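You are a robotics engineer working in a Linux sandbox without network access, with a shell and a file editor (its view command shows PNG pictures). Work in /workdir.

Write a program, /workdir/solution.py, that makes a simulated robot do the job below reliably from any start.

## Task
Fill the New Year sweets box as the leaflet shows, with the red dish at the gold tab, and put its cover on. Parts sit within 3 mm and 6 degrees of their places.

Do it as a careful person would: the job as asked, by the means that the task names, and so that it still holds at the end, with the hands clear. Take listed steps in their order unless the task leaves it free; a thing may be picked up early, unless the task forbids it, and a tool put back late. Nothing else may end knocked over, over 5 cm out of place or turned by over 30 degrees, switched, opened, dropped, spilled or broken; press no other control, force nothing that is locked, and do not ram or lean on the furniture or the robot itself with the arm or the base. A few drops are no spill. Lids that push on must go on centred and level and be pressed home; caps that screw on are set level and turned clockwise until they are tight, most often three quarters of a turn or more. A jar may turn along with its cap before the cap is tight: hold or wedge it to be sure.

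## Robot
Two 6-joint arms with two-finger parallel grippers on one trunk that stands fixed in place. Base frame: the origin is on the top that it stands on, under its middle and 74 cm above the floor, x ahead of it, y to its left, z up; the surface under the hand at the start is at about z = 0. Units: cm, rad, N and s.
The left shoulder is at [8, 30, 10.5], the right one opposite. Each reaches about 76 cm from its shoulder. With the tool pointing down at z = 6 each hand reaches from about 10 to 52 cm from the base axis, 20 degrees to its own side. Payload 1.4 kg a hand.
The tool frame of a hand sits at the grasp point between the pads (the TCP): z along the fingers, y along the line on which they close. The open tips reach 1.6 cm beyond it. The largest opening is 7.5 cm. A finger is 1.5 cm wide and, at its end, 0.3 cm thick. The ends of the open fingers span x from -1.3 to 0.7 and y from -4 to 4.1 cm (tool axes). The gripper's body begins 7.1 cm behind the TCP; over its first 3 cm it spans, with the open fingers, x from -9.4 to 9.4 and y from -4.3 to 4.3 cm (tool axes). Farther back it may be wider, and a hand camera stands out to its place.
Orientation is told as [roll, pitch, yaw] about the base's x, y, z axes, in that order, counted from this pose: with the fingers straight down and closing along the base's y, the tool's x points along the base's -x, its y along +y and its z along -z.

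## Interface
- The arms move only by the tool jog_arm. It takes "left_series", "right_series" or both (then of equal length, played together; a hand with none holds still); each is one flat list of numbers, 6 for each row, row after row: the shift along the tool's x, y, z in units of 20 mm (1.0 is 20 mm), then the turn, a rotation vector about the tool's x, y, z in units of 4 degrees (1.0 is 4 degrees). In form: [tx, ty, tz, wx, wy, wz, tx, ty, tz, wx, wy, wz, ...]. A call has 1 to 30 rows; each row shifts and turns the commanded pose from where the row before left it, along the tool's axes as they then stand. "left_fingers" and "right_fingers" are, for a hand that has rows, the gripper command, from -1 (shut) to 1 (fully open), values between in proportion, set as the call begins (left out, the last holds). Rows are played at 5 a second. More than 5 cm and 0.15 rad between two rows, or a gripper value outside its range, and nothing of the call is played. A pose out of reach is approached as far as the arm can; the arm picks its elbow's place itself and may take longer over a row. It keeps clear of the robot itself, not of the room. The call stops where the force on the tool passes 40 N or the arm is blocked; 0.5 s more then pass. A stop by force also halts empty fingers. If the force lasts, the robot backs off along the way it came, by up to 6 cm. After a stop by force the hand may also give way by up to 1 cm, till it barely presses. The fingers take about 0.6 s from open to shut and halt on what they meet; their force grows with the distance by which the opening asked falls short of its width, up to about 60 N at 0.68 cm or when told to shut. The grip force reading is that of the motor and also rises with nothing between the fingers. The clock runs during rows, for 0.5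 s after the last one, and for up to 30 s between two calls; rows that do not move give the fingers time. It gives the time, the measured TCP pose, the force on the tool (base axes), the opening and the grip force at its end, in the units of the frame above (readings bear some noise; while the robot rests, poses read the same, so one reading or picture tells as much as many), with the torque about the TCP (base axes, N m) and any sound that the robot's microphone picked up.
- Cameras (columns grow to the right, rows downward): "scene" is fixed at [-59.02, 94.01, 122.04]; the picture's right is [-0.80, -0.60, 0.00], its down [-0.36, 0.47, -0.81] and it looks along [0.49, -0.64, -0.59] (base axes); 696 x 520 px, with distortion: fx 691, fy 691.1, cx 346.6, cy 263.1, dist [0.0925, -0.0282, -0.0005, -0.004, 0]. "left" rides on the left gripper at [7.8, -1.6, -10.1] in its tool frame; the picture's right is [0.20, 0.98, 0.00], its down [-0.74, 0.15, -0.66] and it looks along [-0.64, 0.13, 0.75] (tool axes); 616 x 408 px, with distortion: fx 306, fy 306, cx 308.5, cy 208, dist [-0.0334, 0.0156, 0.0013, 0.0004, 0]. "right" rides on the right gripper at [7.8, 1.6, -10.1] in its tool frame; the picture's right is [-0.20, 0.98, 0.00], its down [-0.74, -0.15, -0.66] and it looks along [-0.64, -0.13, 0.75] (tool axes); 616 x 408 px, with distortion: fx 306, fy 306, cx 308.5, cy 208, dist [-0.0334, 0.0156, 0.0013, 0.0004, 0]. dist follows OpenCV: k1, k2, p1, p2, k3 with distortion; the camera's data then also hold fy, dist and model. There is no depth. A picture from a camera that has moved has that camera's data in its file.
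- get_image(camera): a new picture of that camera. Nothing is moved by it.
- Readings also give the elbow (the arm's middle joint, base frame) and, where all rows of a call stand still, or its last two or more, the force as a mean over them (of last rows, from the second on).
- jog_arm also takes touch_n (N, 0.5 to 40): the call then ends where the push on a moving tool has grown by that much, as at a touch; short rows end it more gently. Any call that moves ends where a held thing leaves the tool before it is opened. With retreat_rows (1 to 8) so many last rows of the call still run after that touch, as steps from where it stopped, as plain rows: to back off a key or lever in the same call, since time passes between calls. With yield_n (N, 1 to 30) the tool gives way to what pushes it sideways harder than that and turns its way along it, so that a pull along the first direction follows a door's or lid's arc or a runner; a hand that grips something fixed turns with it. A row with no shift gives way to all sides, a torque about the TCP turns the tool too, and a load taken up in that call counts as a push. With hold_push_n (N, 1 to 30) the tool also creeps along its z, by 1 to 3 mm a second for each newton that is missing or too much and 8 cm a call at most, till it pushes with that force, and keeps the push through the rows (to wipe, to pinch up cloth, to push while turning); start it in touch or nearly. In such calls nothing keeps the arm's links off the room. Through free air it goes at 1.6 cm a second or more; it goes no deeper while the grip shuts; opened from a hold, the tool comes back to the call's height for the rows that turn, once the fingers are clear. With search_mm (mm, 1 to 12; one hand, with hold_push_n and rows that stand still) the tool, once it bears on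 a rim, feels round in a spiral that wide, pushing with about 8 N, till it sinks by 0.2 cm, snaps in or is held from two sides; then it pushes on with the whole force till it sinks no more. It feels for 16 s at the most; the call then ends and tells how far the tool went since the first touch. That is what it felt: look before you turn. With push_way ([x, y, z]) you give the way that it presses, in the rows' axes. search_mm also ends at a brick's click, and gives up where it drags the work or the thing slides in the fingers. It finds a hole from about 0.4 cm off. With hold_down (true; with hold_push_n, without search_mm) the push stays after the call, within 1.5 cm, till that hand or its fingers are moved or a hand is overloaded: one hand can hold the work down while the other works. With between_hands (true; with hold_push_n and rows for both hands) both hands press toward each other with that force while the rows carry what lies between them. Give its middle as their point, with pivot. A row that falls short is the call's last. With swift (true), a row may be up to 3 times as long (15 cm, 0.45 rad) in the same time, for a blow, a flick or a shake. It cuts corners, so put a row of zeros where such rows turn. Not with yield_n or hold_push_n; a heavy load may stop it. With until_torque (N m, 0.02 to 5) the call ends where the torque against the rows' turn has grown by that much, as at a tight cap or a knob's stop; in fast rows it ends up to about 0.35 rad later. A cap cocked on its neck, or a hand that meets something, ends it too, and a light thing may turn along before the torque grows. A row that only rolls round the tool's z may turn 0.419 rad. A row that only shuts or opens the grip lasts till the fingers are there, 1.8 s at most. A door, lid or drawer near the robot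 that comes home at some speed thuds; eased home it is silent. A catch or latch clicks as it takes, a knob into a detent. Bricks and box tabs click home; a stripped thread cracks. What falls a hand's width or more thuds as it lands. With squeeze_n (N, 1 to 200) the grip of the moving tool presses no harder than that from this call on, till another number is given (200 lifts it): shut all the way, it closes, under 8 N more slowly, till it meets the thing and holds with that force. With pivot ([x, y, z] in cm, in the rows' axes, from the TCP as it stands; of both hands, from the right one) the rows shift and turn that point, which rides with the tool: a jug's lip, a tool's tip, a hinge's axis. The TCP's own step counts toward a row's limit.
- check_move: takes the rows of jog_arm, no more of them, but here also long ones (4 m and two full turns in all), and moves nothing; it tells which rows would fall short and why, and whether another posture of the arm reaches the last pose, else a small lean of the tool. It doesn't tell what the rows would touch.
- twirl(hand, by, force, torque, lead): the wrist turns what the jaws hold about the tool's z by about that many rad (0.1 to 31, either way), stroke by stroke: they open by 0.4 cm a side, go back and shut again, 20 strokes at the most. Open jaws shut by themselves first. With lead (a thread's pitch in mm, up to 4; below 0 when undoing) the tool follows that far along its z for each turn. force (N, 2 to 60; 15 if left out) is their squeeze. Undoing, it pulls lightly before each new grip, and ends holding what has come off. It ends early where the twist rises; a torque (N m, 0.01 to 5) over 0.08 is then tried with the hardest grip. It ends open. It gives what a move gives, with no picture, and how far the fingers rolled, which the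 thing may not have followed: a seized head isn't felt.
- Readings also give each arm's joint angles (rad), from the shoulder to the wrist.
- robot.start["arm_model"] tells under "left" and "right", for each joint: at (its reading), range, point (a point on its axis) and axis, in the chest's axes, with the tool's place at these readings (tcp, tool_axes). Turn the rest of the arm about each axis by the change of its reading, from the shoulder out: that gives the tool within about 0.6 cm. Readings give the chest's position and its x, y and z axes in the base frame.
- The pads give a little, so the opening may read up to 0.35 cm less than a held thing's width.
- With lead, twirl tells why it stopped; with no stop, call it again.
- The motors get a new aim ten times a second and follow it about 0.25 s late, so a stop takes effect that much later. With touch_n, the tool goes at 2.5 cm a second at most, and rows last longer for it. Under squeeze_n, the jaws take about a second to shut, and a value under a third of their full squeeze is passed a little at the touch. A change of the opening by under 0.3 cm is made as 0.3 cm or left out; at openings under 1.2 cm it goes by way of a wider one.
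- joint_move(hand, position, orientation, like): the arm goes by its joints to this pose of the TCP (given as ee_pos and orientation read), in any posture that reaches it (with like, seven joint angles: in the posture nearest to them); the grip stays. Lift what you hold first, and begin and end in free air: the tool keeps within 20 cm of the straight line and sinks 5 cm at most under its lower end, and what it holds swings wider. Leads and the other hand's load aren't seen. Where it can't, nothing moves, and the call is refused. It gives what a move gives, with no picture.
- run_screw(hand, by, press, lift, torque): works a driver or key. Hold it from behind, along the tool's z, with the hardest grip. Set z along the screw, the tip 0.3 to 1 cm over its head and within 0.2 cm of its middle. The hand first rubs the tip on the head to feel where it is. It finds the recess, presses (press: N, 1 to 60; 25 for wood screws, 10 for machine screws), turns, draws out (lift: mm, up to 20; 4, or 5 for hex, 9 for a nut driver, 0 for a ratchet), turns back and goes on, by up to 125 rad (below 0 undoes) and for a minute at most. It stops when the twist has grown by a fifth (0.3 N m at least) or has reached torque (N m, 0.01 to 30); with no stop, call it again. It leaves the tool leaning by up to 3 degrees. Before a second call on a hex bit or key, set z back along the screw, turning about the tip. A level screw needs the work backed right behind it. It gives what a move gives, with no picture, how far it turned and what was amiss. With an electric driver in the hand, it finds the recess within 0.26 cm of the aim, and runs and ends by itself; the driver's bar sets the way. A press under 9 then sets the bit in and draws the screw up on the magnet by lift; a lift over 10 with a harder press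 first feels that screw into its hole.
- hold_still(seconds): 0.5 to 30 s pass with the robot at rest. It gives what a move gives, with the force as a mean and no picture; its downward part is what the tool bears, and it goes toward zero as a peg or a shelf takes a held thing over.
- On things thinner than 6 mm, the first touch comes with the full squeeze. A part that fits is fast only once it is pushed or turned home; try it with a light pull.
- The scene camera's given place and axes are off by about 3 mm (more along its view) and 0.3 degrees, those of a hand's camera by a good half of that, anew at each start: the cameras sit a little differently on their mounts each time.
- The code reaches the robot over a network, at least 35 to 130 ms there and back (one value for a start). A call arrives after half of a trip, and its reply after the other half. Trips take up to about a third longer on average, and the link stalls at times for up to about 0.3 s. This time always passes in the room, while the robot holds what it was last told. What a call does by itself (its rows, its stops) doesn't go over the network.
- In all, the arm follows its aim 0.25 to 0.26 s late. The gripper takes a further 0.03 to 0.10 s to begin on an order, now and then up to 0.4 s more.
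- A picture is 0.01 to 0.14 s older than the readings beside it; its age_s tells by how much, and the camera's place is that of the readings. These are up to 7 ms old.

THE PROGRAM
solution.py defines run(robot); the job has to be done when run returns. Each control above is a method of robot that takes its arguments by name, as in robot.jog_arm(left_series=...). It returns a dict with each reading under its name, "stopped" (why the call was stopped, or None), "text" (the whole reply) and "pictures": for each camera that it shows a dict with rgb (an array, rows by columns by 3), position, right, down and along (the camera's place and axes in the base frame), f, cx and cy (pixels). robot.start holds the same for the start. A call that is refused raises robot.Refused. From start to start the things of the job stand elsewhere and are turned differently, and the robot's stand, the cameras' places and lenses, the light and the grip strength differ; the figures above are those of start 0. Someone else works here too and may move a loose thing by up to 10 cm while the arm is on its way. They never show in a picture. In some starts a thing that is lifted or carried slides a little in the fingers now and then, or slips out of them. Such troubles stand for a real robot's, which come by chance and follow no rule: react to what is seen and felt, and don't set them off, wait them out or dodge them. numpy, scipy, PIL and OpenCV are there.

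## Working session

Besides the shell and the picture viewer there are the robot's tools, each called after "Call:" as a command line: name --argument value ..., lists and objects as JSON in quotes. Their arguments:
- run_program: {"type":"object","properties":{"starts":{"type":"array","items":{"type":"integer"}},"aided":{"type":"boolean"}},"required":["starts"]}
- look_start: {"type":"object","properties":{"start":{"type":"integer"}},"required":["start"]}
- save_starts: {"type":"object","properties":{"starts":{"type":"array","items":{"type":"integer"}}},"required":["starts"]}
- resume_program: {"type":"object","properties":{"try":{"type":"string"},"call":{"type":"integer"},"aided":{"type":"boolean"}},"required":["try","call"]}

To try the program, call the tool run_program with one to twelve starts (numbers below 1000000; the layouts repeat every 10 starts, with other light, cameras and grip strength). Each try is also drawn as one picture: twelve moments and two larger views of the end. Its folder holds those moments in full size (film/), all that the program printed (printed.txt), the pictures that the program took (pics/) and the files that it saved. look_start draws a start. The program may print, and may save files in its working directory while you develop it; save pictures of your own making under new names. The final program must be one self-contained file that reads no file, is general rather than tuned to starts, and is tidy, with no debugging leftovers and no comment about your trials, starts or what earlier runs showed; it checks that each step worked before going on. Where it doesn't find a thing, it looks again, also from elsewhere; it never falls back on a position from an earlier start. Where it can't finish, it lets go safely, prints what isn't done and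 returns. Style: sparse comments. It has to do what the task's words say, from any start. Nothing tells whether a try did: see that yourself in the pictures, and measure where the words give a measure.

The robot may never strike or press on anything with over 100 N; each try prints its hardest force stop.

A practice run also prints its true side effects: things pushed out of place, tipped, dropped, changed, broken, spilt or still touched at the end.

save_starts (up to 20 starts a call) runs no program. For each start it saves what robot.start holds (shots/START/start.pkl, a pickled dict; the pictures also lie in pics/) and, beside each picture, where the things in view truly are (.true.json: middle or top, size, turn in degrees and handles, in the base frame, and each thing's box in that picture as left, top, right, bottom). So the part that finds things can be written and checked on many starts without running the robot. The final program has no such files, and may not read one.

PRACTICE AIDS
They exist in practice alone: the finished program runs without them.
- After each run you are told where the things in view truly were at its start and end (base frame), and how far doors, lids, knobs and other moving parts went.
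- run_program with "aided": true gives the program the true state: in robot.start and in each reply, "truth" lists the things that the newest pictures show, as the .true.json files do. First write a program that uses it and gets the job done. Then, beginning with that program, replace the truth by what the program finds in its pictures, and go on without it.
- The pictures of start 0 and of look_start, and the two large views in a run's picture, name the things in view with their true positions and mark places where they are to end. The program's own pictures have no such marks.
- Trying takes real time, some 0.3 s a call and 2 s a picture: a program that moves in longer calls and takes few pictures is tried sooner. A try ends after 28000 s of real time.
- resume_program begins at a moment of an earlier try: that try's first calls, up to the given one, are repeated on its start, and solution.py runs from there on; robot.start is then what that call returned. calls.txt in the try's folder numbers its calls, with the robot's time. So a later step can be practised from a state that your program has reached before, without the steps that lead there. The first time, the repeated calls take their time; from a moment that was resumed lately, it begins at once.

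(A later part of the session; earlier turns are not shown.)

```bash
cd /workdir; cat src/f_job.py
```

```text
# ---------------------------------------------------------------- the job

OPENINGS = {**dict.fromkeys(SECTORS, 2.), 'purple': 3.4, 'cover': 5.}
WIDTHS = {**dict.fromkeys(SECTORS, .25), 'purple': 1.45, 'cover': 2.45}
TIP_HEIGHTS = {**dict.fromkeys(SECTORS, 1.65), 'purple': 2.8, 'cover': 6.3}
LEVELS = {**dict.fromkeys(STEPS, ((4.7, .18), (2.65, .12))), 'cover': ((4.8, .3), (3.5, .12))}
ROLLS = (0, 1., -1., 1.8, -1.8)
SIGHT_LINE = np.array([-np.sin(.42), -.06, np.cos(.42)])


def carry_height(name):
    return 7.2 if name == 'cover' else 5.3


def hand_axes(yaw, tilt):
    return about_z(yaw) @ rotation([0, -tilt, 0]) @ FINGERS_DOWN


def grasps_of(name):
    """Tool poses in the thing's frame, each with a penalty."""
    if name in SECTORS:
        wall = sector_outline(DISH_WALL / 2)
        walls = [(wall[-1], wall[0], (.5, .35, .65), 0), (wall[0], wall[1], (.55, .35, .7), 1), (wall[-2], wall[-1], (.45, .3, .65), 1)]
        walls += [(wall[i], wall[i + 1], (.5,), 1.8) for i in range(2, 6)]
        bites = [(a + (b - a) * share, np.arctan2(*(b - a)[::-1]) + flip, penalty + .1 * i)
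                 for a, b, shares, penalty in walls for i, share in enumerate(shares) for flip in (0, np.pi)]
    else:
        bites = [((0, 0), 0, 0)]
    grasps = []
    for (bite, yaw, penalty), tilt in itertools.product(bites, np.radians([-28, -14, 0, 10, 20, 28, 36, 43, 50, 57])):
        grasp = pose([*bite, 0], hand_axes(yaw, tilt)) @ pose(-BITE)
        lowest = apply(grasp, finger_sections(0, 1))[..., 2].min()
        tips = BOX_WALL - FLOOR + .27 if bite[0] > 3 else TIP_HEIGHTS[name]
        grasps.append((raised(grasp, tips - lowest), penalty + 2 * max(tilt, -2 * tilt)))
    return grasps


def turns_of(name):
    return [upright(0, 0, yaw) for yaw in ([0] if name in SECTORS else np.radians(np.arange(0, 360, 10)))]


def through(stops):
    return [q for a, b in zip(stops, stops[1:]) for q in np.linspace(a, b, int(np.abs(b - a).max() / .05) + 2)[1:]]


class Job:
    def __init__(self, robot):
        self.robot = robot
        self.arm = Arm(robot, 'right')
        self.world = World(robot, self.arm)
        self.failed, self.origin = [], None

    # ---- moving about

    def room(self, T, points, without=()):
        """Clearance of points that ride on the tool, from the things and from the arm's own foot."""
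        points = apply(T, points)
        own = min(length(points[:, :2] - self.arm.base).min() - 5.8, self.arm.polar(T[:3, 3])[0] - 14)
        return min(own, self.world.clearance(points, without))

    def is_clear(self, path):
        points = hand_points(self.arm.opening)
        if self.world.held:
            points = np.vstack([points, apply(self.world.in_hand, SHAPES[self.world.held].hull)])
        needed = min(.6, self.room(self.arm.tool(), points) - .1)
        return all(self.room(self.arm.tool(q), points) > needed for q in path)

    def perch(self, q):
        """A raised, drawn-in posture with the azimuth and the roll of q."""
        high = self.arm.reach(pose(self.arm.cartesian(30, 0, 18), hand_axes(0, .3)))
        return np.r_[q[0], high[1:5], q[5]]

    def free_routes(self, goal):
        start = self.arm.q
        for stops in ([], [self.perch((start + goal) / 2)], [self.perch(start), self.perch(goal)]):
            yield through([start, *stops, goal])

    def is_allowed(self, T):
        """Whether the robot can take the pose without meeting itself."""
        start, goal, above = self.arm.q, self.arm.joints(T), self.arm.joints(raised(T, 5.))
        return goal is not None and above is not None and self.arm.can_follow(through([start, self.perch(start), self.perch(goal), above, goal]))

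    def level_routes(self, T, goal):
        """Paths on which the held thing stays level."""
        arm, start = self.arm, self.arm.tool()
        turn = (goal - arm.q) @ [1, 0, 0, 0, 0, -1]
        turn += wrap(yaw_of(T @ inv(start)) - turn)
        rest = rotation_vector((about_z(turn) @ start[:3, :3]).T @ T[:3, :3])
        a, b = [np.r_[arm.polar(end[:3, 3]), end[2, 3]] for end in (start, T)]
        count = int(max(length(T[:3, 3] - start[:3, 3]) / 1.5, abs(turn) / .08, length(rest) / .05)) + 1
        for inward, upward in ((0, 0), (0, 2), (6, 0), (-6, 0), (6, 3), (-6, 3), (12, 0)):
            path = []
            for t in np.linspace(0, 1, count + 1)[1:]:
                place = a + (b - a) * t + np.array([-inward, 0, upward]) * min(1, 4 * t, 4 - 4 * t)
                path.append(arm.joints(pose(arm.cartesian(*place), about_z(turn * t) @ start[:3, :3] @ rotation(rest * t)), .005))
            if all(q is not None for q in path):
                yield path

    def travel(self, T):
        goal = self.arm.joints(T, .005)
        if goal is None:
            return False
        for path in self.level_routes(T, goal) if self.world.held else self.free_routes(goal):
            if self.is_clear(path) and self.arm.can_follow(path):
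                return self.arm.play(self.thinned(path), pace=2.2 if self.world.held else 4.)
        debug('NO ROUTE', T[:3, 3])  #dbg
        return False

    @staticmethod
    def thinned(path):
        return path[::-1][::2][::-1]

    def park_left_arm(self):
        left = Arm(self.robot, 'left')
        radius, azimuth = left.polar(left.reading[:3, 3])
        stops = [(radius, azimuth, 14.), (30., (azimuth + 1.4) / 2, 15.), (24., 1.4, 15.)]
        left.play([left.reach(pose(left.cartesian(*stop), hand_axes(stop[1], .15))) for stop in stops], pace=4.)

    # ---- looking

    def view_from(self, target, roll, distance=25., least_tilt=0.):
        """Moves so that the hand camera sees the target clear of the fingers."""
        azimuth = self.arm.polar(target)[1]
        for tilt in np.arange(least_tilt, 1., .15):
            R = about_z(azimuth) @ rotation([0, -tilt, 0]) @ hand_axes(roll, 0)
            for far in (distance, distance + 5, distance + 10):
                T = pose(np.r_[target[:2], 2.] - R @ (far * SIGHT_LINE + self.world.mount[:3, 3]), R)
                points = hand_points(self.arm.opening)
                if (self.arm.joints(T, .06) is not None and apply(T, points)[:, 2].min() > 8.5
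                        and self.room(T, points) > 1.5 and self.travel(T)):
                    return True
        return False

    def find(self, name):
        """Looks at a thing where it is thought to be, then by the scene camera, then all over the table."""
        world = self.world
        for attempt in range(2):
            if name in world.poses:
                for roll in ROLLS:
                    if self.view_from(world.poses[name][:3, 3], roll) and name in world.look(name):
                        return
            world.sure.discard(name)
            if attempt == 0:
                world.overview([name])
        sweep = [(26, azimuth, -1.5) for azimuth in (-.9, -1.5, -.3, .3, .9)] + [(50, azimuth, 0) for azimuth in (.9, .3, -.3, -.9, -1.5)]
        for radius, azimuth, roll in sweep:
            if self.view_from(self.arm.cartesian(radius, azimuth, 0), roll, 28.) and name in world.look(name):
                return
        raise Trouble(f'the {name} part is not to be found')

    def find_box(self):
        """Looks at the box from several sides, until the arm is calibrated on it and its tab is known."""
        world = self.world
        self.find('box')
        for roll, distance, tilt, aside in ((1.3, 25, 0, 0), (-1.3, 25, 0, 0), (0, 30, .4, 0), (-.6, 24, 0, -8), (1.9, 25, 0, 0),
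                                            (-1.9, 25, 0, 0), (0, 22, 0, 8), (1.3, 22, 0, -8), (-1.3, 22, 0, -8)):
            if world.pictures < 5 or not world.oriented:
                if self.view_from(world.poses['box'][:3, 3] + [aside, 0, 0], roll, distance, tilt):
                    world.look('box')
        if not world.oriented:
            raise Trouble('the gold tab is not to be found')

    def survey(self):
        world = self.world
        self.park_left_arm()
        self.arm.grip(OPENINGS['red'])
        world.overview(SHAPES)
        self.find_box()
        for name in sorted(STEPS, key=lambda name: name not in world.poses):
            if name not in world.sure:
                self.find(name)

    def inspect(self, names):
        """Looks the box over. Returns those of the parts that no view shows in their places."""
        world = self.world
        for roll in ROLLS:
            if names and self.view_from(world.poses['box'][:3, 3], roll, 31.):
                seen = world.look('box', *names)
                names = [name for name in names if name not in seen or name not in world.in_box]
        world.seen = {}
        return names

    # ---- planning

    def effort(self, name, place, grasp):
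        """How awkward it is to hold the thing at this place and to lift it; inf if it cannot be done."""
        T = place @ grasp
        ends = [self.arm.joints(T, .05)]
        ends.append(None if ends[0] is None else self.arm.joints(raised(T, max(4.5, carry_height(name) + .9 - place[2, 3]))))
        if ends[1] is None:
            return np.inf
        points = hand_points(OPENINGS[name] + .3)
        room = min(self.room(T, points, [name]), self.room(T, finger_tips(WIDTHS[name]), [name]) + .15)
        if room < .25 or SHAPES[name].clearance(apply(grasp, points), with_knob=False) < .05:
            return np.inf
        stretch = max(0, .55 - ends[1][2]) + abs(ends[0][4] - np.pi / 2) / 2
        failures = sum(length(difference(T, other) * [1, 1, 1, 6, 6, 6]) < 1.5 for other in self.failed)
        return .1 / min(self.arm.chain.margin(q) for q in ends) + .4 / room + 3 * stretch + 2 * failures

    def holds(self, name, place, grasp):
        """Ways to hold the thing at the place, as (effort, tool pose), easiest first."""
        rated = [(self.effort(name, place @ turn, grasp), place @ turn @ grasp) for turn in turns_of(name)]
        return sorted([pair for pair in rated if pair[0] < np.inf], key=lambda pair: pair[0])

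    def options(self, name, place):
        """Grasps that work at the place, as (effort, tool pose, grasp), easiest first."""
        return sorted([(penalty + effort, T, grasp) for grasp, penalty in grasps_of(name)
                       for effort, T in self.holds(name, place, grasp)[:1]], key=lambda option: option[0])

    def first_allowed(self, moves):
        """The easiest of the moves (effort, tool pose to take, tool pose to leave, spot) that the robot allows."""
        for move in sorted(moves, key=lambda move: move[0])[:12]:
            if self.is_allowed(move[1]) and self.is_allowed(move[2]):
                return move
            debug('  not allowed', move[0], move[1][:3, 3], move[2][:3, 3])  #dbg
        return np.inf, None, None, None

    def plan(self, name):
        """The tool pose to take the thing with, and a spot for a regrasp if no grasp leads straight into the box."""
        here, seat = self.world.poses[name], self.world.poses['box'] @ seat_of(name)
        picks = self.options(name, here)
        best = self.first_allowed([(first + second, take, leave, None) for first, take, grasp in picks
                                   for second, leave in self.holds(name, seat, grasp)[:1]])
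        debug('plan', name, len(picks), 'direct', best[0])  #dbg
        if best[0] > (4.5 if name in SECTORS else 12):
            finals, staged = self.options(name, seat)[:4], []
            for spot in itertools.islice(self.free_spots(name, here), 200):
                last = min((final + effort for final, _, grasp in finals for effort, _ in self.holds(name, spot, grasp)[:1]), default=np.inf)
                if last < best[0] - 1:
                    way = .05 * length((spot - here)[:2, 3])
                    staged += [(way + first + second + last, take, leave, spot) for first, take, grasp in picks[:8]
                               for second, leave in self.holds(name, spot, grasp)[:1]]
            staged = self.first_allowed(staged)
            debug('  staged', staged[0])  #dbg
            best = staged if staged[0] < np.inf else best
        if best[0] == np.inf:
            raise Trouble('there is no way to take it')
        return best[1], best[3]

    def free_spots(self, name, near):
        """Free places on the table, within the spread of the things, nearest first."""
        world = self.world
        table = cv2.convexHull(np.array([self.arm.base, *[stay.place[:2] for stay in world.history]], np.float32))
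        spots = [self.arm.cartesian(radius, azimuth, 0) for radius in range(23, 48, 3) for azimuth in np.arange(-2, 1.3, 3 / radius)]
        for spot in sorted(spots, key=lambda spot: length(spot - near[:3, 3])):
            if cv2.pointPolygonTest(table, (spot[0], spot[1]), True) > -2:
                for turn in np.radians(np.arange(0, 360, 30)) if name in SECTORS else [0]:
                    place = upright(*spot[:2], yaw_of(near) + turn)
                    if world.clearance(apply(raised(place, 2.), SHAPES[name].hull), [name]) > 1.8:
                        yield place

    # ---- handling

    def pick(self, name, T):
        """Takes the thing with the tool pose T and lifts it. Returns False if it has to be planned anew."""
        arm, world = self.arm, self.world
        planned, way = world.poses[name], world.poses[name][:3, 2]
        arm.grip(OPENINGS[name])
        self.failed.append(T)
        if not self.travel(raised(T, 4.5, way)):
            raise Trouble('there is no way to it')
        if name not in world.look(name):
            raise Trouble('it is not in sight')
        place, grasp = turned_like(name, world.seen[name], planned), inv(planned) @ T
        change = difference(planned, place)
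        debug('pick', name, change, 'grasp', grasp[:3, 3], np.degrees(np.arccos(-grasp[2, 2])), 'lean', np.degrees(lean_of(place)))  #dbg
        if length(change[:3]) > 1.2 or length(change[3:]) > .15 or self.effort(name, place, grasp) == np.inf:
            return False
        T, way = place @ grasp, place[:3, 2]
        if not arm.arrive(raised(T, 2.4, way), .15, 2) or arm.lower(T, 1.3, way) > .5:
            raise Trouble('the fingers did not get down to it')
        world.in_hand = taken = inv(arm.tool()) @ place
        world.handled.add(name)
        world.stays.pop(name, None)
        arm.grip(0)
        debug('gripped', arm.opening, arm.reply['right_finger_force'], arm.reply['right_wrist_force'], (arm.tool()[:3, 3] - T[:3, 3]) * 10)  #dbg
        if abs(arm.opening - WIDTHS[name]) > .2 + .15 * WIDTHS[name] or arm.opening < .08:
            raise Trouble('the fingers did not shut on it')
        world.held, self.origin = name, place
        self.failed.pop()
        arm.rise(max(2., carry_height(name) + .4 - apply(place, SHAPES[name].hull)[:, 2].min()))
        if name not in world.look() and name not in world.look():
            raise Trouble('it does not show in the hand')
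        slide = offset(name, taken, world.in_hand)
        debug('in hand', slide[:3] * 10, np.degrees(slide[3:]), arm.opening)  #dbg
        if slide[2] < -.5 or length(slide[3:]) > .2:
            raise Trouble('it has slid in the fingers')
        return True

    def tool_for(self, name, place):
        """The tool pose that brings the held thing to the place; round things keep their present turn."""
        return turned_like(name, place, self.arm.tool() @ self.world.in_hand) @ inv(self.world.in_hand)

    def carry(self, name, place):
        """Brings the held thing over the place."""
        holds = [T for _, T in self.holds(name, place, inv(self.world.in_hand))[:6]]
        T = self.tool_for(name, place)
        if not holds and self.arm.joints(T, .015) is not None and self.room(T, hand_points(OPENINGS[name]), [name]) > 0:
            holds = [T]
        return any(self.travel(raised(T, carry_height(name) + .3 - place[2, 3])) for T in holds)

    def release(self):
        arm, world = self.arm, self.world
        name, world.held = world.held, None
        world.poses[name] = arm.tool() @ world.in_hand
        arm.grip(OPENINGS[name])
        arm.rise(5.)

    def set_down(self, name, spot):
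        if not self.carry(name, spot):
            return False
        self.world.look()
        if self.world.clearance(apply(raised(spot, 2.), SHAPES[name].hull)) < .5:
            return False
        T = self.tool_for(name, spot)
        self.arm.arrive(raised(T, 1.5), .3, 1)
        if self.arm.lower(raised(T, -.2)) > 1.:
            self.arm.rise(3.)
            return False
        self.release()
        self.world.look(name)
        return True

    def spot_box(self):
        """Looks for the box with a thing in the hand, if need be from higher up and from the sides."""
        world, start = self.world, self.arm.tool()
        for shift in ((0, 0, 0), (0, 0, 7), (9, 0, 7), (0, 9, 7), (-9, 0, 7), (0, -9, 7)):
            if (not any(shift) or self.travel(pose(shift) @ start)) and 'box' in world.look('box') and world.oriented:
                return
        world.oriented = False
        raise Trouble('the box does not show')

    def sight(self, name):
        """How far the held thing is from its seat."""
        world = self.world
        for _ in range(2):
            seen = world.look('box')
            if 'box' in seen and name in seen and world.oriented:
                return offset(name, seen['box'] @ seat_of(name), seen[name])
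        raise Trouble('it or the box does not show')

    def hover(self, name):
        """Brings the held thing over its seat, wherever the box stands by now."""
        world, seat = self.world, seat_of(name)
        for _ in range(4):
            if not self.carry(name, world.poses['box'] @ seat):
                raise Trouble('there is no way to carry it')
            self.spot_box()
            miss = offset(name, world.seen['box'] @ seat, world.poses[name])
            if length(miss[:2]) < 1.5 and abs(miss[5]) < .2:
                return

    def seat_tool(self, name, level):
        """The tool pose that has the held thing straight over its seat, with its foot at the level."""
        seat = seat_of(name)
        return raised(self.tool_for(name, self.world.seen['box'] @ seat), level - seat[2, 3])

    def line_up(self, name, level, tolerance, straight_down=False):
        for attempt in range(5):
            if straight_down and attempt == 0:
                self.arm.lower(self.seat_tool(name, level), 1.2)
            else:
                self.arm.arrive(self.seat_tool(name, level), .1, 3)
            miss = self.sight(name)
            debug('insert', level, attempt, miss[:3] * 10, np.degrees(miss[3:]), self.arm.opening)  #dbg
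            if length(miss[:2]) + 3 * abs(miss[5]) < tolerance + .02 * attempt:
                return

    def insert(self, name):
        """Lowers the held thing to its seat, lining it up above each rim that it has to pass."""
        world, floor, (upper, lower) = self.world, seat_of(name)[2, 3], LEVELS[name]
        self.hover(name)
        self.line_up(name, *upper)
        for attempt in range(6):
            self.line_up(name, *lower, straight_down=attempt == 0)
            self.arm.lower(self.seat_tool(name, floor - .12))
            miss = self.sight(name)
            debug('bottom', miss[:3] * 10, np.degrees(miss[3:]))  #dbg
            if miss[2] < .4 + .04 * attempt and length(miss[:2]) < (.5 if name == 'cover' else .16 + .04 * attempt):
                self.release()
                world.stays['box'] = Stay(world.poses['box'])
                world.look('box', name)
                return True
            self.arm.rise(max(.5, lower[0] + .5 - floor - miss[2]))
        return False

    def free_hand(self):
        """Puts down what is held, if possible on a free spot, and lifts the hand."""
        arm, world = self.arm, self.world
        name = world.held
        try:
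            if name:
                low = apply(arm.tool() @ world.in_hand, SHAPES[name].hull)[:, 2].min()
                if low < carry_height(name) - .3:
                    arm.rise(carry_height(name) + .3 - low)
                spots = (spot for spot in self.free_spots(name, self.origin) if self.holds(name, spot, inv(world.in_hand)))
                if not any(self.set_down(name, spot) for spot in itertools.islice(spots, 8)):
                    arm.lower(raised(arm.tool(), -carry_height(name) - 1))
                    self.release()
                return
        except Slipped:
            pass
        self.let_go()

    def let_go(self):
        arm, world = self.arm, self.world
        if world.held:
            world.poses[world.held] = arm.tool() @ world.in_hand
        name, world.held, arm.gripping = world.held, None, False
        if arm.opening > .08:
            arm.grip(max(arm.opening, OPENINGS[name] if name else arm.opening + 1.5 * (arm.opening < 1.9)))
        arm.rise(np.clip(14 - arm.tool()[2, 3], 3, 8))

    def transfer(self, name):
        """Brings a part to its seat and sees that it sits there."""
        world, self.failed = self.world, []
        save_state(self, name)  #dbg
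        for attempt in range(14):
            try:
                if not world.oriented:
                    self.find_box()
                if name not in world.sure or (attempt or name in world.handled) and name not in world.seen:
                    self.find(name)
                if name in world.in_box:
                    return
                T, spot = self.plan(name)
                if not self.pick(name, T):
                    continue
                if not (self.set_down(name, spot) if spot is not None else self.insert(name)):
                    raise Trouble('it did not go down to its place')
                if spot is None and name not in world.in_box:
                    world.seen = {}
            except Slipped as trouble:
                debug('SLIPPED', name, trouble)  #dbg
                self.let_go()
                world.seen = {}
            except Trouble as trouble:
                debug('TROUBLE', name, trouble)  #dbg
                self.free_hand()
                world.seen = {}
        if name not in world.in_box:
            raise Trouble(f'the {name} part would not go in')

    def assemble(self):
        *dishes, cover = STEPS
        for name in dishes:
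            self.transfer(name)
        for name in self.inspect(dishes):
            self.transfer(name)
        self.transfer(cover)

    def withdraw(self):
        if self.world.held or self.arm.gripping:
            self.free_hand()
        if not self.travel(self.arm.tool(self.perch(self.arm.q))):
            self.arm.rise(8.)


def run(robot):
    job = Job(robot)
    try:
        job.survey()
        debug('cal', np.degrees(job.arm.offsets), job.arm.shift, job.world.mount_error[:3], np.degrees(job.world.mount_error[3:]))  #dbg
        for n, T in job.world.poses.items(): debug(n, T[:2, 3], np.degrees(yaw_of(T)))  #dbg
        job.assemble()
    except (Trouble, robot.Refused) as trouble:
        print(f'Stopped: {trouble}. Not in place:', ', '.join(name for name in STEPS if name not in job.world.in_box))
    job.withdraw()
```

```bash
cd /workdir; cat src/e_world.py src/d_vision.py
```

```text
# ---------------------------------------------------------------- what stands where

LEAFLET_WIDTH, LEAFLET_HEIGHT = 42., 30.
LEAFLET_UP = np.array([np.sin(.49), 0, np.cos(.49)])
TAB = at_height(np.mgrid[13.9:14.9:.3, -1.2:1.3:.4].reshape(2, -1).T, .6)
MODEL_ERROR = np.diag(np.square([.07, .07, .07, .004, .004, .008]))
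CALIBRATION_SPREAD = np.r_[[.08] * 6, [3.] * 3, [.15] * 3, [.003] * 3]


def find_leaflet(view):
    """Pose of the middle of the standing leaflet's front foot, or None."""
    paper = np.log((view.image[..., 2] + .02) / (view.image[..., 0] + .02)).clip(0, .25) * ramp(view.hsv[..., 2], .45, .7)
    paper = cv2.GaussianBlur(paper, (0, 0), 1.5)
    rings = []
    for grow in (-.9, 1.2):
        y, low, high = LEAFLET_WIDTH / 2 + grow, -grow, LEAFLET_HEIGHT + grow
        ring = edge(np.array([[-y, low], [y, low], [y, high], [-y, high]]), 0, 1, AWAY, '', step=3.5)['point']
        rings.append(ring[:, :1] * [0, 1, 0] + ring[:, 1:2] * LEAFLET_UP)
    feet = at_height(np.mgrid[35:80:1., -65:45:1.].reshape(2, -1).T, 0)
    best = (.03, None)
    for yaw in np.radians(np.arange(-40, 41, 4)):
        inner, outer = [view.read(paper, feet[:, None] + ring @ about_z(yaw).T).mean(1) for ring in rings]
        i = (inner - outer).argmax()
        best = max(best, (inner[i] - outer[i], upright(*feet[i, :2], yaw)), key=lambda found: found[0])
    debug('leaflet', best[0])  #dbg
    return best[1]


def leaflet_clearance(points):
    ahead = points @ np.cross(LEAFLET_UP, [0, 1, 0])
    return np.maximum(ahead, np.abs(points[:, 1]) - LEAFLET_WIDTH / 2).min()


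def seat_of(name):
    """Where a part belongs, in the box's frame."""
    if name in SECTORS:
        return upright(0, 0, SECTORS.index(name) * np.pi / 3) @ pose([DISH_CENTRE, 0, FLOOR])
    return pose([0, 0, FLANGE if name == 'cover' else FLOOR])


def turned_like(name, place, model):
    """The place; for a round thing, turned about its axis as the model is."""
    return place if name in SECTORS else place @ upright(0, 0, yaw_of(inv(place) @ model))


def offset(name, target, place):
    return difference(turned_like(name, target, place), place)


def standing(T, covariance):
    """The measured pose T, drawn toward standing level on the table."""
    bound = [2, 3, 4]
    miss = difference(T, upright(*T[:2, 3], yaw_of(T)))[bound]
    both = covariance[np.ix_(bound, bound)] + np.diag(np.square([.1, .005, .005]))
    return nudged(T, covariance[:, bound] @ np.linalg.solve(both, miss))


class Stay:
    """A thing's time at one place on the table, with its sightings by the hand camera."""

    def __init__(self, place, anchor=None):
        self.place, self.anchor, self.sightings = np.r_[place[:2, 3], yaw_of(place)], anchor, []


class World:
    """Keeps the things' poses and calibrates the arm on them.

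    A thing stands on the table (stays), is seated (in_box), is held, or else lies askew.
    """

    def __init__(self, robot, arm):
        self.robot, self.arm = robot, arm
        self.given_mount = inv(arm.reading) @ camera_pose(robot.start['pictures'][arm.side])
        self.mount_error = np.zeros(6)
        self.poses, self.stays, self.history, self.in_box, self.seen = {}, {}, [], {}, {}
        self.sure, self.handled, self.oriented, self.pictures = set(), set(), False, 0
        self.held, self.in_hand, self.leaflet = None, None, None

    @property
    def mount(self):
        return nudged(self.given_mount, self.mount_error)

    def overview(self, names):
        """Rough places from the scene camera."""
        picture = self.robot.get_image(camera='scene')['pictures']['scene']
        view = View(picture, camera_pose(picture))
        log_view(view, None, {})  #dbg
        if self.leaflet is None:
            self.leaflet = find_leaflet(view)
        for name in names:
            score, place = search(view, name, pose([30, -28, 0]), (36, 62))[0]
            if score > .82:
                self.poses[name] = place
                self.stays[name] = Stay(place, anchor=place[:2, 3].copy())

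    def clearance(self, points, without=()):
        gaps = [points[:, 2].min()]
        gaps += [SHAPES[name].clearance(apply(inv(place), points)) for name, place in self.poses.items()
                 if name not in without and name != self.held]
        if self.leaflet is not None:
            gaps.append(leaflet_clearance(apply(inv(self.leaflet), points)) - 1.2)
        return min(gaps)

    def hand_view(self):
        picture = self.robot.get_image(camera=self.arm.side)['pictures'][self.arm.side]
        q = self.arm.chain.inverse(camera_pose(picture) @ inv(self.given_mount))
        q = self.arm.q if q is None else q
        view = View(picture, self.arm.tool(q) @ self.mount)
        if 'cover' in self.handled:
            view.unveil()
        view.free[-82:] = 0
        for side in (1, -1):
            sections = apply(inv(self.mount), finger_sections(self.arm.opening, side))
            for lower, upper, margin in zip(sections, sections[1:], (4, 7, 10)):
                view.blank(np.vstack([lower, upper]), margin)
        return view, q

    def obstacles(self, view, without):
        return [(SHAPES[name], inv(view.camera) @ self.poses[name]) for name in SHAPES if name in self.sure - set(without)]

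    def fit(self, view, name, place, spread, reach):
        """Fits a thing near the place; the box is fitted together with the rims of the dishes in it."""
        inside = {other: seat for other, seat in self.in_box.items() if name == 'box' and other != 'cover'}
        parts = [(SHAPES[name], SHAPES[name].edges, pose())] + [(SHAPES[n], SHAPES[n].rim, seat) for n, seat in inside.items()]
        return Fit(view, parts, inv(view.camera) @ place, self.obstacles(view, [name, *inside]), spread, reach)

    def is_on_table(self, view, name, fit):
        T, slack = view.camera @ fit.pose, 1 if self.pictures > 4 else 5
        if name in self.handled and length((T - self.poses['box'])[:2, 3]) < 14:
            return False
        return lean_of(T) < .07 * slack and abs(T[2, 3]) < (.3 + .03 * length(fit.pose[:3, 3])) * slack

    def is_credible(self, view, name, fit, quality=.5, count=45):
        if fit.quality < quality or fit.count < count:
            return False
        if not (self.is_on_table(view, name, fit) or name in self.handled and 0 < (view.camera @ fit.pose)[2, 3] < 8):
            return False
        if name in ('box', 'cover'):
            return True
        shape = SHAPES[name]
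        sweets = shape.sweets[in_sight(view, shape, fit.pose, shape.sweets, self.obstacles(view, [name]))]
        return len(sweets) > 3 and sample(view.map(CONTENTS[name]), view.pixels(apply(fit.pose, sweets))).mean() > .3

    def follow(self, view, name):
        """The fit of the held thing; None if it does not show."""
        fits = []
        for reach, shift, turn in ((.4, .3, .04), (1.2, 1., .2), (2.5, 1., .4)):
            if all(fit.quality < .65 for fit in fits):
                fits.append(self.fit(view, name, self.poses[name], [shift] * 3 + [turn] * 3, reach))
        debug('  follow', name, [f'{f.quality:.2f}/{f.count:.0f}' for f in fits])  #dbg
        best = max(fits, key=lambda fit: fit.merit)
        return best if best.quality > .4 and best.count > 20 else None

    def guesses(self, view, name, centre, span, least):
        """Rough poses of a thing that stands on the table."""
        found = [place for score, place in search(view, name, upright(*centre, 0), span) if score > least]
        if name != 'box':
            return found
        yaw = yaw_of(self.poses[name]) if name in self.sure else 0
        found = [upright(*place[:2, 3], yaw + turn) for place in found for turn in (0, .35, -.35, .7, -.7)[:5 if self.in_box else 3]]
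        return found + [place @ inv(seat) for dish, seat in self.in_box.items() if dish in SECTORS
                        for score, place in search(view, dish, upright(*centre, 0, FLOOR), span + 9)[:1] if score > .7]

    def askew_guesses(self, view, name, centre, span):
        """Rough poses of a thing that lies on others."""
        leans = [(0, 0, 1.), (0, 0, 3.5)] + [(lean, way, 2.5) for lean, ways in ((.35, 6), (.7, 8)) for way in np.arange(ways) * 2 * np.pi / ways]
        frames = [pose([*centre, z], rotation(about_z(way)[:, 0] * lean)) for lean, way, z in leans]
        found = [match for frame in frames for match in search(view, name, frame, span)[:2]]
        return [place for score, place in sorted(found, key=lambda match: -match[0])[:8] if score > .45]

    def recognise(self, view, name, wanted):
        """The fit of a thing, near its last place or else farther off; None if it does not show."""
        fits = []

        def best():
            return max((fit for fit in fits if self.is_credible(view, name, fit)), key=lambda fit: fit.merit, default=None)

        if name in self.sure and self.pictures > 3:
            spread = (1, 1, .4, .03, .03, .15) if name in self.stays or name == 'box' else (.7, .7, .7, .1, .1, .1)
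            fits.append(self.fit(view, name, self.poses[name], spread, .7))
            seat = self.poses['box'] @ seat_of(name)
            if name in self.handled and length((self.poses[name] - seat)[:2, 3]) < 6:
                seated = self.fit(view, name, seat, (.4, .4, .03, .003, .003, .03), .5 if name == 'cover' else .3)
                debug('  as seated', name, f'{seated.quality:.2f}/{seated.count:.0f}', f'{fits[0].quality:.2f}/{fits[0].count:.0f}')  #dbg
                if seated.merit > .75 * fits[0].merit and self.is_credible(view, name, seated, .45, 30):
                    return seated
            if fits[0].quality > .6 and fits[0].count > 30:
                return fits[0]
        elif name != 'box' and self.pictures < 4:
            return None
        if name in self.sure:
            centre, span = self.poses[name][:2, 3], 13
        else:
            centre, span = apply(view.camera, np.array([0, 0, 1.2 * view.camera[2, 3]]))[:2], 28
        spread = (3, 3, 3, .1, .1, .3) if self.pictures < 5 else (2, 2, .6, .04, .04, .3)
        guesses = self.guesses(view, name, centre, span, .35 if wanted else .65)
        fits += [self.fit(view, name, guess, spread, 1.8 if name == 'box' else 1.2) for guess in guesses]
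        if wanted and name in self.handled and (best() is None or best().quality < .7):
            fits += [self.fit(view, name, guess, (2, 2, 2, .25, .25, .3), 1.2) for guess in self.askew_guesses(view, name, centre, span)]
        if wanted: debug('  sought', name, [f'{f.quality:.2f}/{f.count:.0f}' for f in fits])  #dbg
        return best()

    def look(self, *wanted):
        """Takes a hand picture and updates what it shows. Returns the poses as measured in this picture."""
        view, q = self.hand_view()
        self.pictures += 1
        fits = {}
        if self.held:
            self.poses[self.held] = self.arm.tool(q) @ self.in_hand
        for name in sorted(SHAPES, key=lambda name: (name != self.held, name != 'box')):
            if name == self.held:
                fit = self.follow(view, name)
            else:
                fit = (name in wanted or name not in self.in_box) and self.recognise(view, name, name in wanted)
            if fit:
                fits[name] = fit
                self.record(view, q, name, fit)
        self.calibrate()
        view.camera = self.arm.tool(q) @ self.mount
        if 'box' in fits and (not self.oriented or not self.in_box):
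            self.orient_box(view, fits['box'])
        self.seen = {name: standing(view.camera @ fit.pose, fit.covariance) if name in self.stays else view.camera @ fit.pose
                     for name, fit in fits.items()}
        for name in self.handled & set(self.seen) - {self.held}:
            self.judge_seat(name)
        self.poses.update({name: self.poses['box'] @ seat for name, seat in self.in_box.items()})
        if self.held in self.seen:
            self.in_hand = inv(self.arm.tool(q)) @ self.seen[self.held]
        log_view(view, q, fits, self)  #dbg
        return self.seen

    def judge_seat(self, name):
        miss = offset(name, self.seen.get('box', self.poses['box']) @ seat_of(name), self.seen[name])
        if length(miss[:2]) < 3: debug('seated?', name, miss[:3] * 10, np.degrees(miss[3:]))  #dbg
        self.in_box.pop(name, None)
        if length(miss[:2]) < .6 and -.8 < miss[2] < .45 and length(miss[3:]) < .07:
            self.in_box[name] = seat_of(name) @ upright(*np.clip(.6 * miss[[0, 1, 5]], [-.12, -.12, -.02], [.12, .12, .02]))

    def record(self, view, q, name, fit):
        self.sure.add(name)
        self.poses[name] = view.camera @ fit.pose
        if name == self.held or name in self.handled and not self.is_on_table(view, name, fit):
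            self.stays.pop(name, None)
            return
        place, stay = standing(self.poses[name], fit.covariance), self.stays.get(name)
        distance = length(fit.pose[:3, 3])
        moved = length(place[:2, 3] - stay.place[:2]) if stay else np.inf
        jumped = moved > (.045 * distance if self.pictures > 4 else 8)
        if jumped and moved < np.inf and stay.sightings: debug('  new stay', name, moved)  #dbg
        if jumped or not stay.sightings:
            stay = Stay(place, stay.anchor if moved < 7 and not stay.sightings else None)
        if not stay.sightings:
            self.history.append(stay)
        self.stays[name], self.poses[name] = stay, place
        covariance = fit.covariance + MODEL_ERROR * (distance / 20) ** 2
        stay.sightings.append((q, fit.pose, np.linalg.inv(np.linalg.cholesky(covariance)), SYMMETRY[name]))
        if name == 'box':
            self.oriented = self.oriented and not jumped
            self.poses.update({other: place @ seat for other, seat in self.in_box.items()})

    def orient_box(self, view, fit):
        """Tells the box's six like turns apart by the gold tab and by the sweets already in it."""
        marks = [('gold', TAB)] + [(CONTENTS[name], apply(seat, SHAPES[name].sweets)) for name, seat in self.in_box.items() if name in SECTORS]
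        turns, others = [upright(0, 0, k * np.pi / 3) for k in range(6)], self.obstacles(view, ['box', *self.in_box])

        def likeness(colour, points, T):
            return np.mean(sample(view.map(colour), view.pixels(apply(T, points))) * in_sight(view, SHAPES['box'], T, points, others))

        scores = np.array([sum(likeness(*mark, fit.pose @ turn) for mark in marks) for turn in turns])
        second, best = np.sort(scores)[-2:]
        if not self.oriented or scores.argmax(): debug('tab', scores)  #dbg
        if best > .35 + 1.3 * second:
            turn = turns[scores.argmax()]
            both = np.kron(np.eye(2), turn[:3, :3])
            fit.pose, fit.covariance = fit.pose @ turn, both.T @ fit.covariance @ both
            self.stays['box'].place[2] += yaw_of(turn)
            self.poses['box'] = self.poses['box'] @ turn
            self.oriented = True

    def calibrate(self):
        """Least squares for joint offsets, base shift, camera mount and the things' places, over all sightings."""
< truncated lines 282-291 >
.../ (16 if self.pictures > 4 else 4000))
                    normal[np.ix_(columns, columns)] += weight * slopes.T @ slopes
                    gradient[columns] += weight * slopes.T @ miss
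                normal[own, own] += .01
                if stay.anchor is not None:
                    miss = stay.place[:2] - stay.anchor
                    weight = 1 / (1 + miss @ miss / 4)
                    normal[own[:2], own[:2]] += weight
                    gradient[own[:2]] += weight * miss
            normal[:15, :15] += np.diag(CALIBRATION_SPREAD ** -2)
            gradient[:15] += np.r_[arm.offsets, arm.shift, self.mount_error] / CALIBRATION_SPREAD ** 2
            step = -np.linalg.solve(normal, gradient)
            arm.offsets, arm.shift, self.mount_error = arm.offsets + step[:6], arm.shift + step[6:9], self.mount_error + step[9:15]
            for stay, change in zip(self.history, step[15:].reshape(-1, 3)):
                stay.place += change
        for name, stay in self.stays.items():
            self.poses[name] = upright(*stay.place)

    def sighting_miss(self, q, seen, place, symmetry):
        arm = self.arm
        frames = [pose(arm.shift) @ frame for frame in arm.chain.frames(q + arm.offsets)]
        camera = frames[-1] @ arm.chain.tool @ self.mount
        measured = camera @ seen
        spare = symmetry * round(wrap(yaw_of(measured) - yaw_of(place)) / symmetry)
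        place = place @ upright(0, 0, spare)
        joint_axes = np.array([frame[:3, :3] @ axis for frame, axis in zip(frames, arm.chain.axes)])
        joint_points = np.array([apply(frame, point) for frame, point in zip(frames, arm.chain.points)])
        none, camera_axes = np.zeros((3, 3)), camera[:3, :3].T
        shifts = np.vstack([np.cross(joint_axes, measured[:3, 3] - joint_points), np.eye(3), camera_axes,
                            np.cross(camera_axes, measured[:3, 3] - camera[:3, 3]), -np.diag([1., 1, 0])])
        turns = np.vstack([joint_axes, none, none, camera_axes, -np.diag([0, 0, 1.])])
        return difference(place, measured), np.c_[shifts @ place[:3, :3], turns @ place[:3, :3]].T


# ---------------------------------------------------------------- pictures

# Hue, half width and least saturation, in a picture balanced so that the table is grey.
HUES = {'red': (4, 15, .3), 'green': (135, 32, .16), 'blue': (222, 20, .24), 'yellow': (43, 10, .45),
        'pink': (-22, 20, .14), 'purple': (272, 24, .2), 'box': (0, 16, .35), 'gold': (40, 13, .38),
        'orange': (23, 9, .5), 'mint': (105, 35, .06), 'nut': (22, 12, .3), 'cream': (42, 18, .08)}
CONTENTS = {'red': 'yellow', 'green': 'cream', 'blue': 'white', 'yellow': 'red', 'white': 'orange',
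            'pink': 'mint', 'purple': 'nut', 'box': 'dark'}


def table_colour(rgb):
    values = rgb[::3, ::3].reshape(-1, 3) + 1.
    warm, cool = np.log(values[:, 0] / values[:, 1]), np.log(values[:, 2] / values[:, 1])
    table = (values[:, 1] > 90) & (values.max(1) < 250) & (warm > -.07) & (warm < .2) & (cool > -.35) & (cool < -.04)
    if table.mean() < .03:
        return np.array([190., 182, 153])
    return np.percentile(values[table, 1], 65) * np.exp([np.median(warm[table]), 0, np.median(cool[table])])


def sample(image, pixels):
    flat = pixels.reshape(len(pixels), -1, 2).astype(np.float32)
    values = cv2.remap(image, flat[..., 0], flat[..., 1], cv2.INTER_LINEAR, borderMode=cv2.BORDER_REPLICATE)
    return values.reshape(pixels.shape[:-1] + image.shape[2:])


def camera_pose(picture):
    u, _, vt = np.linalg.svd(np.array([picture['right'], picture['down'], picture['along']]).T)
    return pose(picture['position'], u @ vt)


class View:
    def __init__(self, picture, camera):
        self.picture, self.camera, self.maps = picture, camera, {}
        balanced = picture['rgb'] / table_colour(picture['rgb'])
        self.image = cv2.GaussianBlur(balanced.astype(np.float32), (0, 0), .6)
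        self.hsv = cv2.cvtColor(self.image, cv2.COLOR_RGB2HSV)
        self.glare = (ramp(picture['rgb'].min(2), 200, 235) * ramp(self.image.min(2), 1.1, 1.25)).astype(np.float32)
        self.free = np.zeros(self.image.shape[:2], np.float32)
        self.free[3:-3, 3:-3] = 1

    def unveil(self):
        """Takes the glass cover's haze out of the colours."""
        darkest = cv2.erode(cv2.blur(self.image.min(2), (3, 3)), np.ones((41, 41), np.uint8))
        haze = cv2.blur(np.minimum(darkest, .22), (20, 20))
        self.hsv = cv2.cvtColor(np.maximum(self.image - haze[..., None], 1e-3), cv2.COLOR_RGB2HSV)

    def pixels(self, points):
        """Projects points given in the camera's frame."""
        p = self.picture
        k1, k2, p1, p2, k3 = p['dist']
        a, b = np.moveaxis(points[..., :2] / np.maximum(points[..., 2:], 1e-3), -1, 0)
        r2 = np.minimum(a * a + b * b, 3.)
        radial = 1 + r2 * (k1 + r2 * (k2 + r2 * k3))
        return np.stack([p['f'] * (a * radial + 2 * p1 * a * b + p2 * (r2 + 2 * a * a)) + p['cx'],
                         p['fy'] * (b * radial + p1 * (r2 + 2 * b * b) + 2 * p2 * a * b) + p['cy']], -1)

    def blank(self, points, margin=0):
        """Takes the outline of a convex body, given in the camera's frame, out of the picture."""
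        hull = cv2.convexHull(np.round(self.pixels(points).clip(-5000, 5000)).astype(np.int32))
        cv2.fillConvexPoly(self.free, hull, 0)
        if margin:
            cv2.polylines(self.free, [hull], True, 0, 2 * margin)

    def read(self, image, points):
        """Values at points of the base frame; zero where they are not in sight."""
        local = apply(inv(self.camera), points)
        ahead = (local[..., 2] > 2) & (np.abs(local[..., :2]).max(-1) < 1.2 * local[..., 2])
        return sample(image * self.free, self.pixels(local)) * ahead

    def map(self, colour):
        if colour not in self.maps:
            hue, saturation, value = np.moveaxis(self.hsv, 2, 0)
            red, green, blue = np.moveaxis(self.image, 2, 0)
            if colour == 'white':
                share = ramp(saturation, .3, .18) * ramp(value, .45, .7) * (.35 + .65 * ramp(blue - red, -.02, .04))
            elif colour == 'dark':
                share = ramp(value, .6, .4) * ramp(saturation, .45, .3)
            elif colour == 'glass':
                share = cv2.GaussianBlur(np.log((green + .02) / (red + .02)), (0, 0), .8).clip(-.25, .25)
            else:
                middle, width, least = HUES[colour]
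                share = ramp(np.abs((hue - middle + 180) % 360 - 180), 1.25 * width, .75 * width)
                share = share * ramp(saturation, .7 * least, 1.3 * least) * ramp(value, .08, .18)
            self.maps[colour] = share.astype(np.float32)
        return self.maps[colour]

    def profile(self, colour, pixels):
        """Colours, and their likeness to the given one, averaged over the last axis of pixels."""
        likeness = sample(self.map(colour), pixels).mean(2)
        if colour == 'glass':
            return 6 * likeness[..., None] * np.ones(3), np.ones_like(likeness)
        return sample(self.image, pixels).mean(2), np.maximum(likeness, sample(self.glare, pixels).mean(2))


def in_sight(view, shape, T, own_points, others):
    """Which of the shape's points show; T and the others' poses are in the camera's frame."""
    points = apply(T, own_points)
    shown = (points[:, 2] > 2) & (np.abs(points[:, :2]).max(1) < 1.2 * points[:, 2])
    shown &= (sample(view.free, view.pixels(points)) > .99) & ~shape.hides(own_points, inv(T)[:3, 3], -.03)
    for other, place in others:
        if other is not shape and shown.any():
            local = inv(place)
            shown[shown] = ~other.hides(apply(local, points[shown]), local[:3, 3], .15)
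    return shown


def visible_edges(view, parts, T, others):
    """The edges that show of parts (shape, its edges, its pose on the whole), in the frame of the whole."""
    others, found = [*others, *[(shape, T @ place) for shape, _, place in parts]], []
    for shape, edges, place in parts:
        rays = inv(T @ place)[:3, 3] - edges['point']
        facing = (edges['face'] * rays).sum(1) / length(rays)
        edges = edges[np.where(edges['when'] == AWAY, facing < .03, facing > .18)]
        edges = edges[in_sight(view, shape, T @ place, edges['point'], others)]
        edges['point'] = apply(place, edges['point'])
        edges['along'], edges['into'] = edges['along'] @ place[:3, :3].T, edges['into'] @ place[:3, :3].T
        found.append(edges)
    return np.concatenate(found)


def match_edges(view, edges, T, reach):
    """Seeks each edge along its normal in the picture. Returns pixels, normals and strengths."""
    points = apply(T, edges['point'])
    pixels = view.pixels(points)
    along = view.pixels(points + .02 * edges['along'] @ T[:3, :3].T) - pixels
    along /= length(along)[:, None] + 1e-9
    normal = np.c_[along[:, 1], -along[:, 0]]
    into = view.pixels(points + .02 * edges['into'] @ T[:3, :3].T) - pixels
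    normal *= np.where((into * normal).sum(1) < 0, -1, 1)[:, None]
    along[edges['colour'] == 'glass'] *= 2.5
    steps = np.arange(-reach - 1.5, reach + 1.6, .5)
    grid = (pixels[:, None, None] + steps[:, None, None] * normal[:, None, None]
            + np.array([-1.2, 0, 1.2])[:, None] * along[:, None, None])
    colours, likeness = np.zeros(grid.shape[:2] + (3,)), np.zeros(grid.shape[:2])
    for colour in set(edges['colour']):
        chosen = edges['colour'] == colour
        colours[chosen], likeness[chosen] = view.profile(colour, grid[chosen])
    lit = likeness * colours.max(2)
    slope = length(colours[:, 2:] - colours[:, :-2])
    before, peak, after = slope[:, 1:-3], slope[:, 2:-2], slope[:, 3:-1]
    free = sample(view.free, grid[:, :, 1]) > .99
    strength = ramp(lit[:, 6:] - lit[:, :-6], 0, .1) * likeness[:, 6:] * ramp(peak, .015, .08)
    strength *= (peak >= before) & (peak > after) & free[:, 6:] & free[:, :-6]
    offset = steps[3:-3] + .25 * np.clip((before - after) / np.minimum(before - 2 * peak + after, -1e-9), -1, 1)
    best = np.arange(len(edges)), (strength * np.exp(-.5 * (offset / (.6 * reach)) ** 2)).argmax(1)
    return pixels + offset[best][:, None] * normal, normal, strength[best]


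class Fit:
    """A pose in the camera's frame, refined on the picture's edges from a guess with the given spread."""

    def __init__(self, view, parts, guess, others, spread, reach):
        self.pose, self.quality, self.count, self.merit = guess, 0., 0., 0.
        self.expected = 0  #dbg
        prior = np.diag(1 / np.square(spread))
        T, pixels_per_cm = guess, view.picture['f'] / length(guess[:3, 3])
        first = max(min(reach * pixels_per_cm, 24), 3)
        for span in [*np.geomspace(first, 2, round(2.6 * np.log(first / 2)) + 1), 2]:
            edges = visible_edges(view, parts, T, others)
            if len(edges) < 12:
                return
            found, normal, strength = match_edges(view, edges, T, span)

            def misses(place):
                return ((view.pixels(apply(place, edges['point'])) - found) * normal).sum(1)

            for _ in range(3):
                miss = misses(T)
                slopes = np.stack([misses(nudged(T, change)) - miss for change in 1e-4 * np.eye(6)], 1) / 1e-4
                weight = strength * edges['weight'] / (1 + (miss / (.25 * span)) ** 2) ** 1.5 / (.35 * span) ** 2
                evidence = slopes.T @ (slopes * weight[:, None])
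                T = nudged(T, -np.linalg.solve(evidence + prior, slopes.T @ (weight * miss) + prior @ difference(guess, T)))
        agreeing = (np.abs(misses(T)) < 1) & (strength > .2)
        self.edges, self.agreeing = edges, agreeing  #dbg
        self.pose, self.count = T, edges['weight'] @ agreeing
        self.quality = self.count / edges['weight'].sum()
        self.merit = self.quality * self.count
        self.covariance = 4 * np.linalg.inv(evidence + 1e-3 * np.eye(6))


def stencil(corners, angle, cell, half, filled):
    image = np.zeros((2 * half + 1,) * 2, np.uint8)
    points = np.round((corners @ about_z(angle)[:2, :2].T / cell + half) * 16).astype(np.int32)
    if filled:
        cv2.fillPoly(image, [points], 255, cv2.LINE_AA, 4)
    else:
        cv2.polylines(image, [points], True, 255, 1, cv2.LINE_AA, 4)
    return (image / image.sum()).astype(np.float32)


@functools.cache
def templates(name):
    """Cell size, half width in cells, and for each angle the stencils of rim, core and surroundings."""
    cell, angles = .7 if name == 'box' else .35, [0.]
    if name in SECTORS:
        lines, angles = [sector_outline(inset) for inset in (.25, 1.9, -.8)], np.radians(np.arange(0, 360, 8))
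    else:
        lines = [circle(radius) for radius in {'box': (12.5, 8.5, 14.8), 'cover': (9, 1, 4), 'purple': (3.85, 2.2, 4.8)}[name]]
    half = int(length(np.vstack(lines)).max() / cell) + 2
    return cell, half, {angle: [stencil(line, angle, cell, half, i == 1) for i, line in enumerate(lines)] for angle in angles}


def search(view, name, frame, span):
    """Template search for a thing that stands on the frame's plane. Returns (score, pose), best first."""
    (cell, half, stencils), height = templates(name), SHAPES[name].height
    xs, ys = [cell * np.arange(-int(reach / cell) - half, int(reach / cell) + half + 1) for reach in np.broadcast_to(span, 2)]
    grid = np.stack(np.meshgrid(xs, ys), -1)

    def layer(image, level):
        return view.read(image, apply(frame, at_height(grid, level)))

    if name == 'cover':
        glass = ramp(view.map('glass'), -.02, .025) * ramp(view.hsv[..., 1], .2, .12)
        on_rim, in_core = .4 * layer(glass, height), 1.6 * layer(view.map('gold'), 7.6)
        on_halo = ramp(layer(view.hsv[..., 1], 7.), .15, .3)
    else:
        own, contents = view.map(name), view.map(CONTENTS[name])
        on_rim, in_core = cv2.GaussianBlur(layer(own, height), (0, 0), .7), layer(contents - own, height - .5)
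        on_halo = np.minimum(layer(own, height), layer(own, 0))
        if name == 'white':
            on_rim, in_core = .4 * on_rim, 2 * in_core
            on_halo = .4 * on_halo + 1.5 * np.minimum(layer(contents, height), layer(contents, 0))
        on_rim = on_rim + .25 * (1 - layer(view.free, height))
    layers, peaks, kept = [image.astype(np.float32) for image in (on_rim, in_core / 2, -on_halo)], [], []
    for angle, three in stencils.items():
        score = sum(cv2.matchTemplate(image, one, cv2.TM_CCORR) for image, one in zip(layers, three))
        row, column = np.unravel_index(score.argmax(), score.shape)
        peaks.append((float(score[row, column]), xs[column + half], ys[row + half], angle))
    for score, x, y, angle in sorted(peaks, reverse=True):
        if all(abs(wrap(angle - a)) > .5 or np.hypot(x - u, y - v) > 3 for _, u, v, a in kept):
            kept.append((score, x, y, angle))
    return [(score, frame @ upright(x, y, angle)) for score, x, y, angle in kept[:4]]
```

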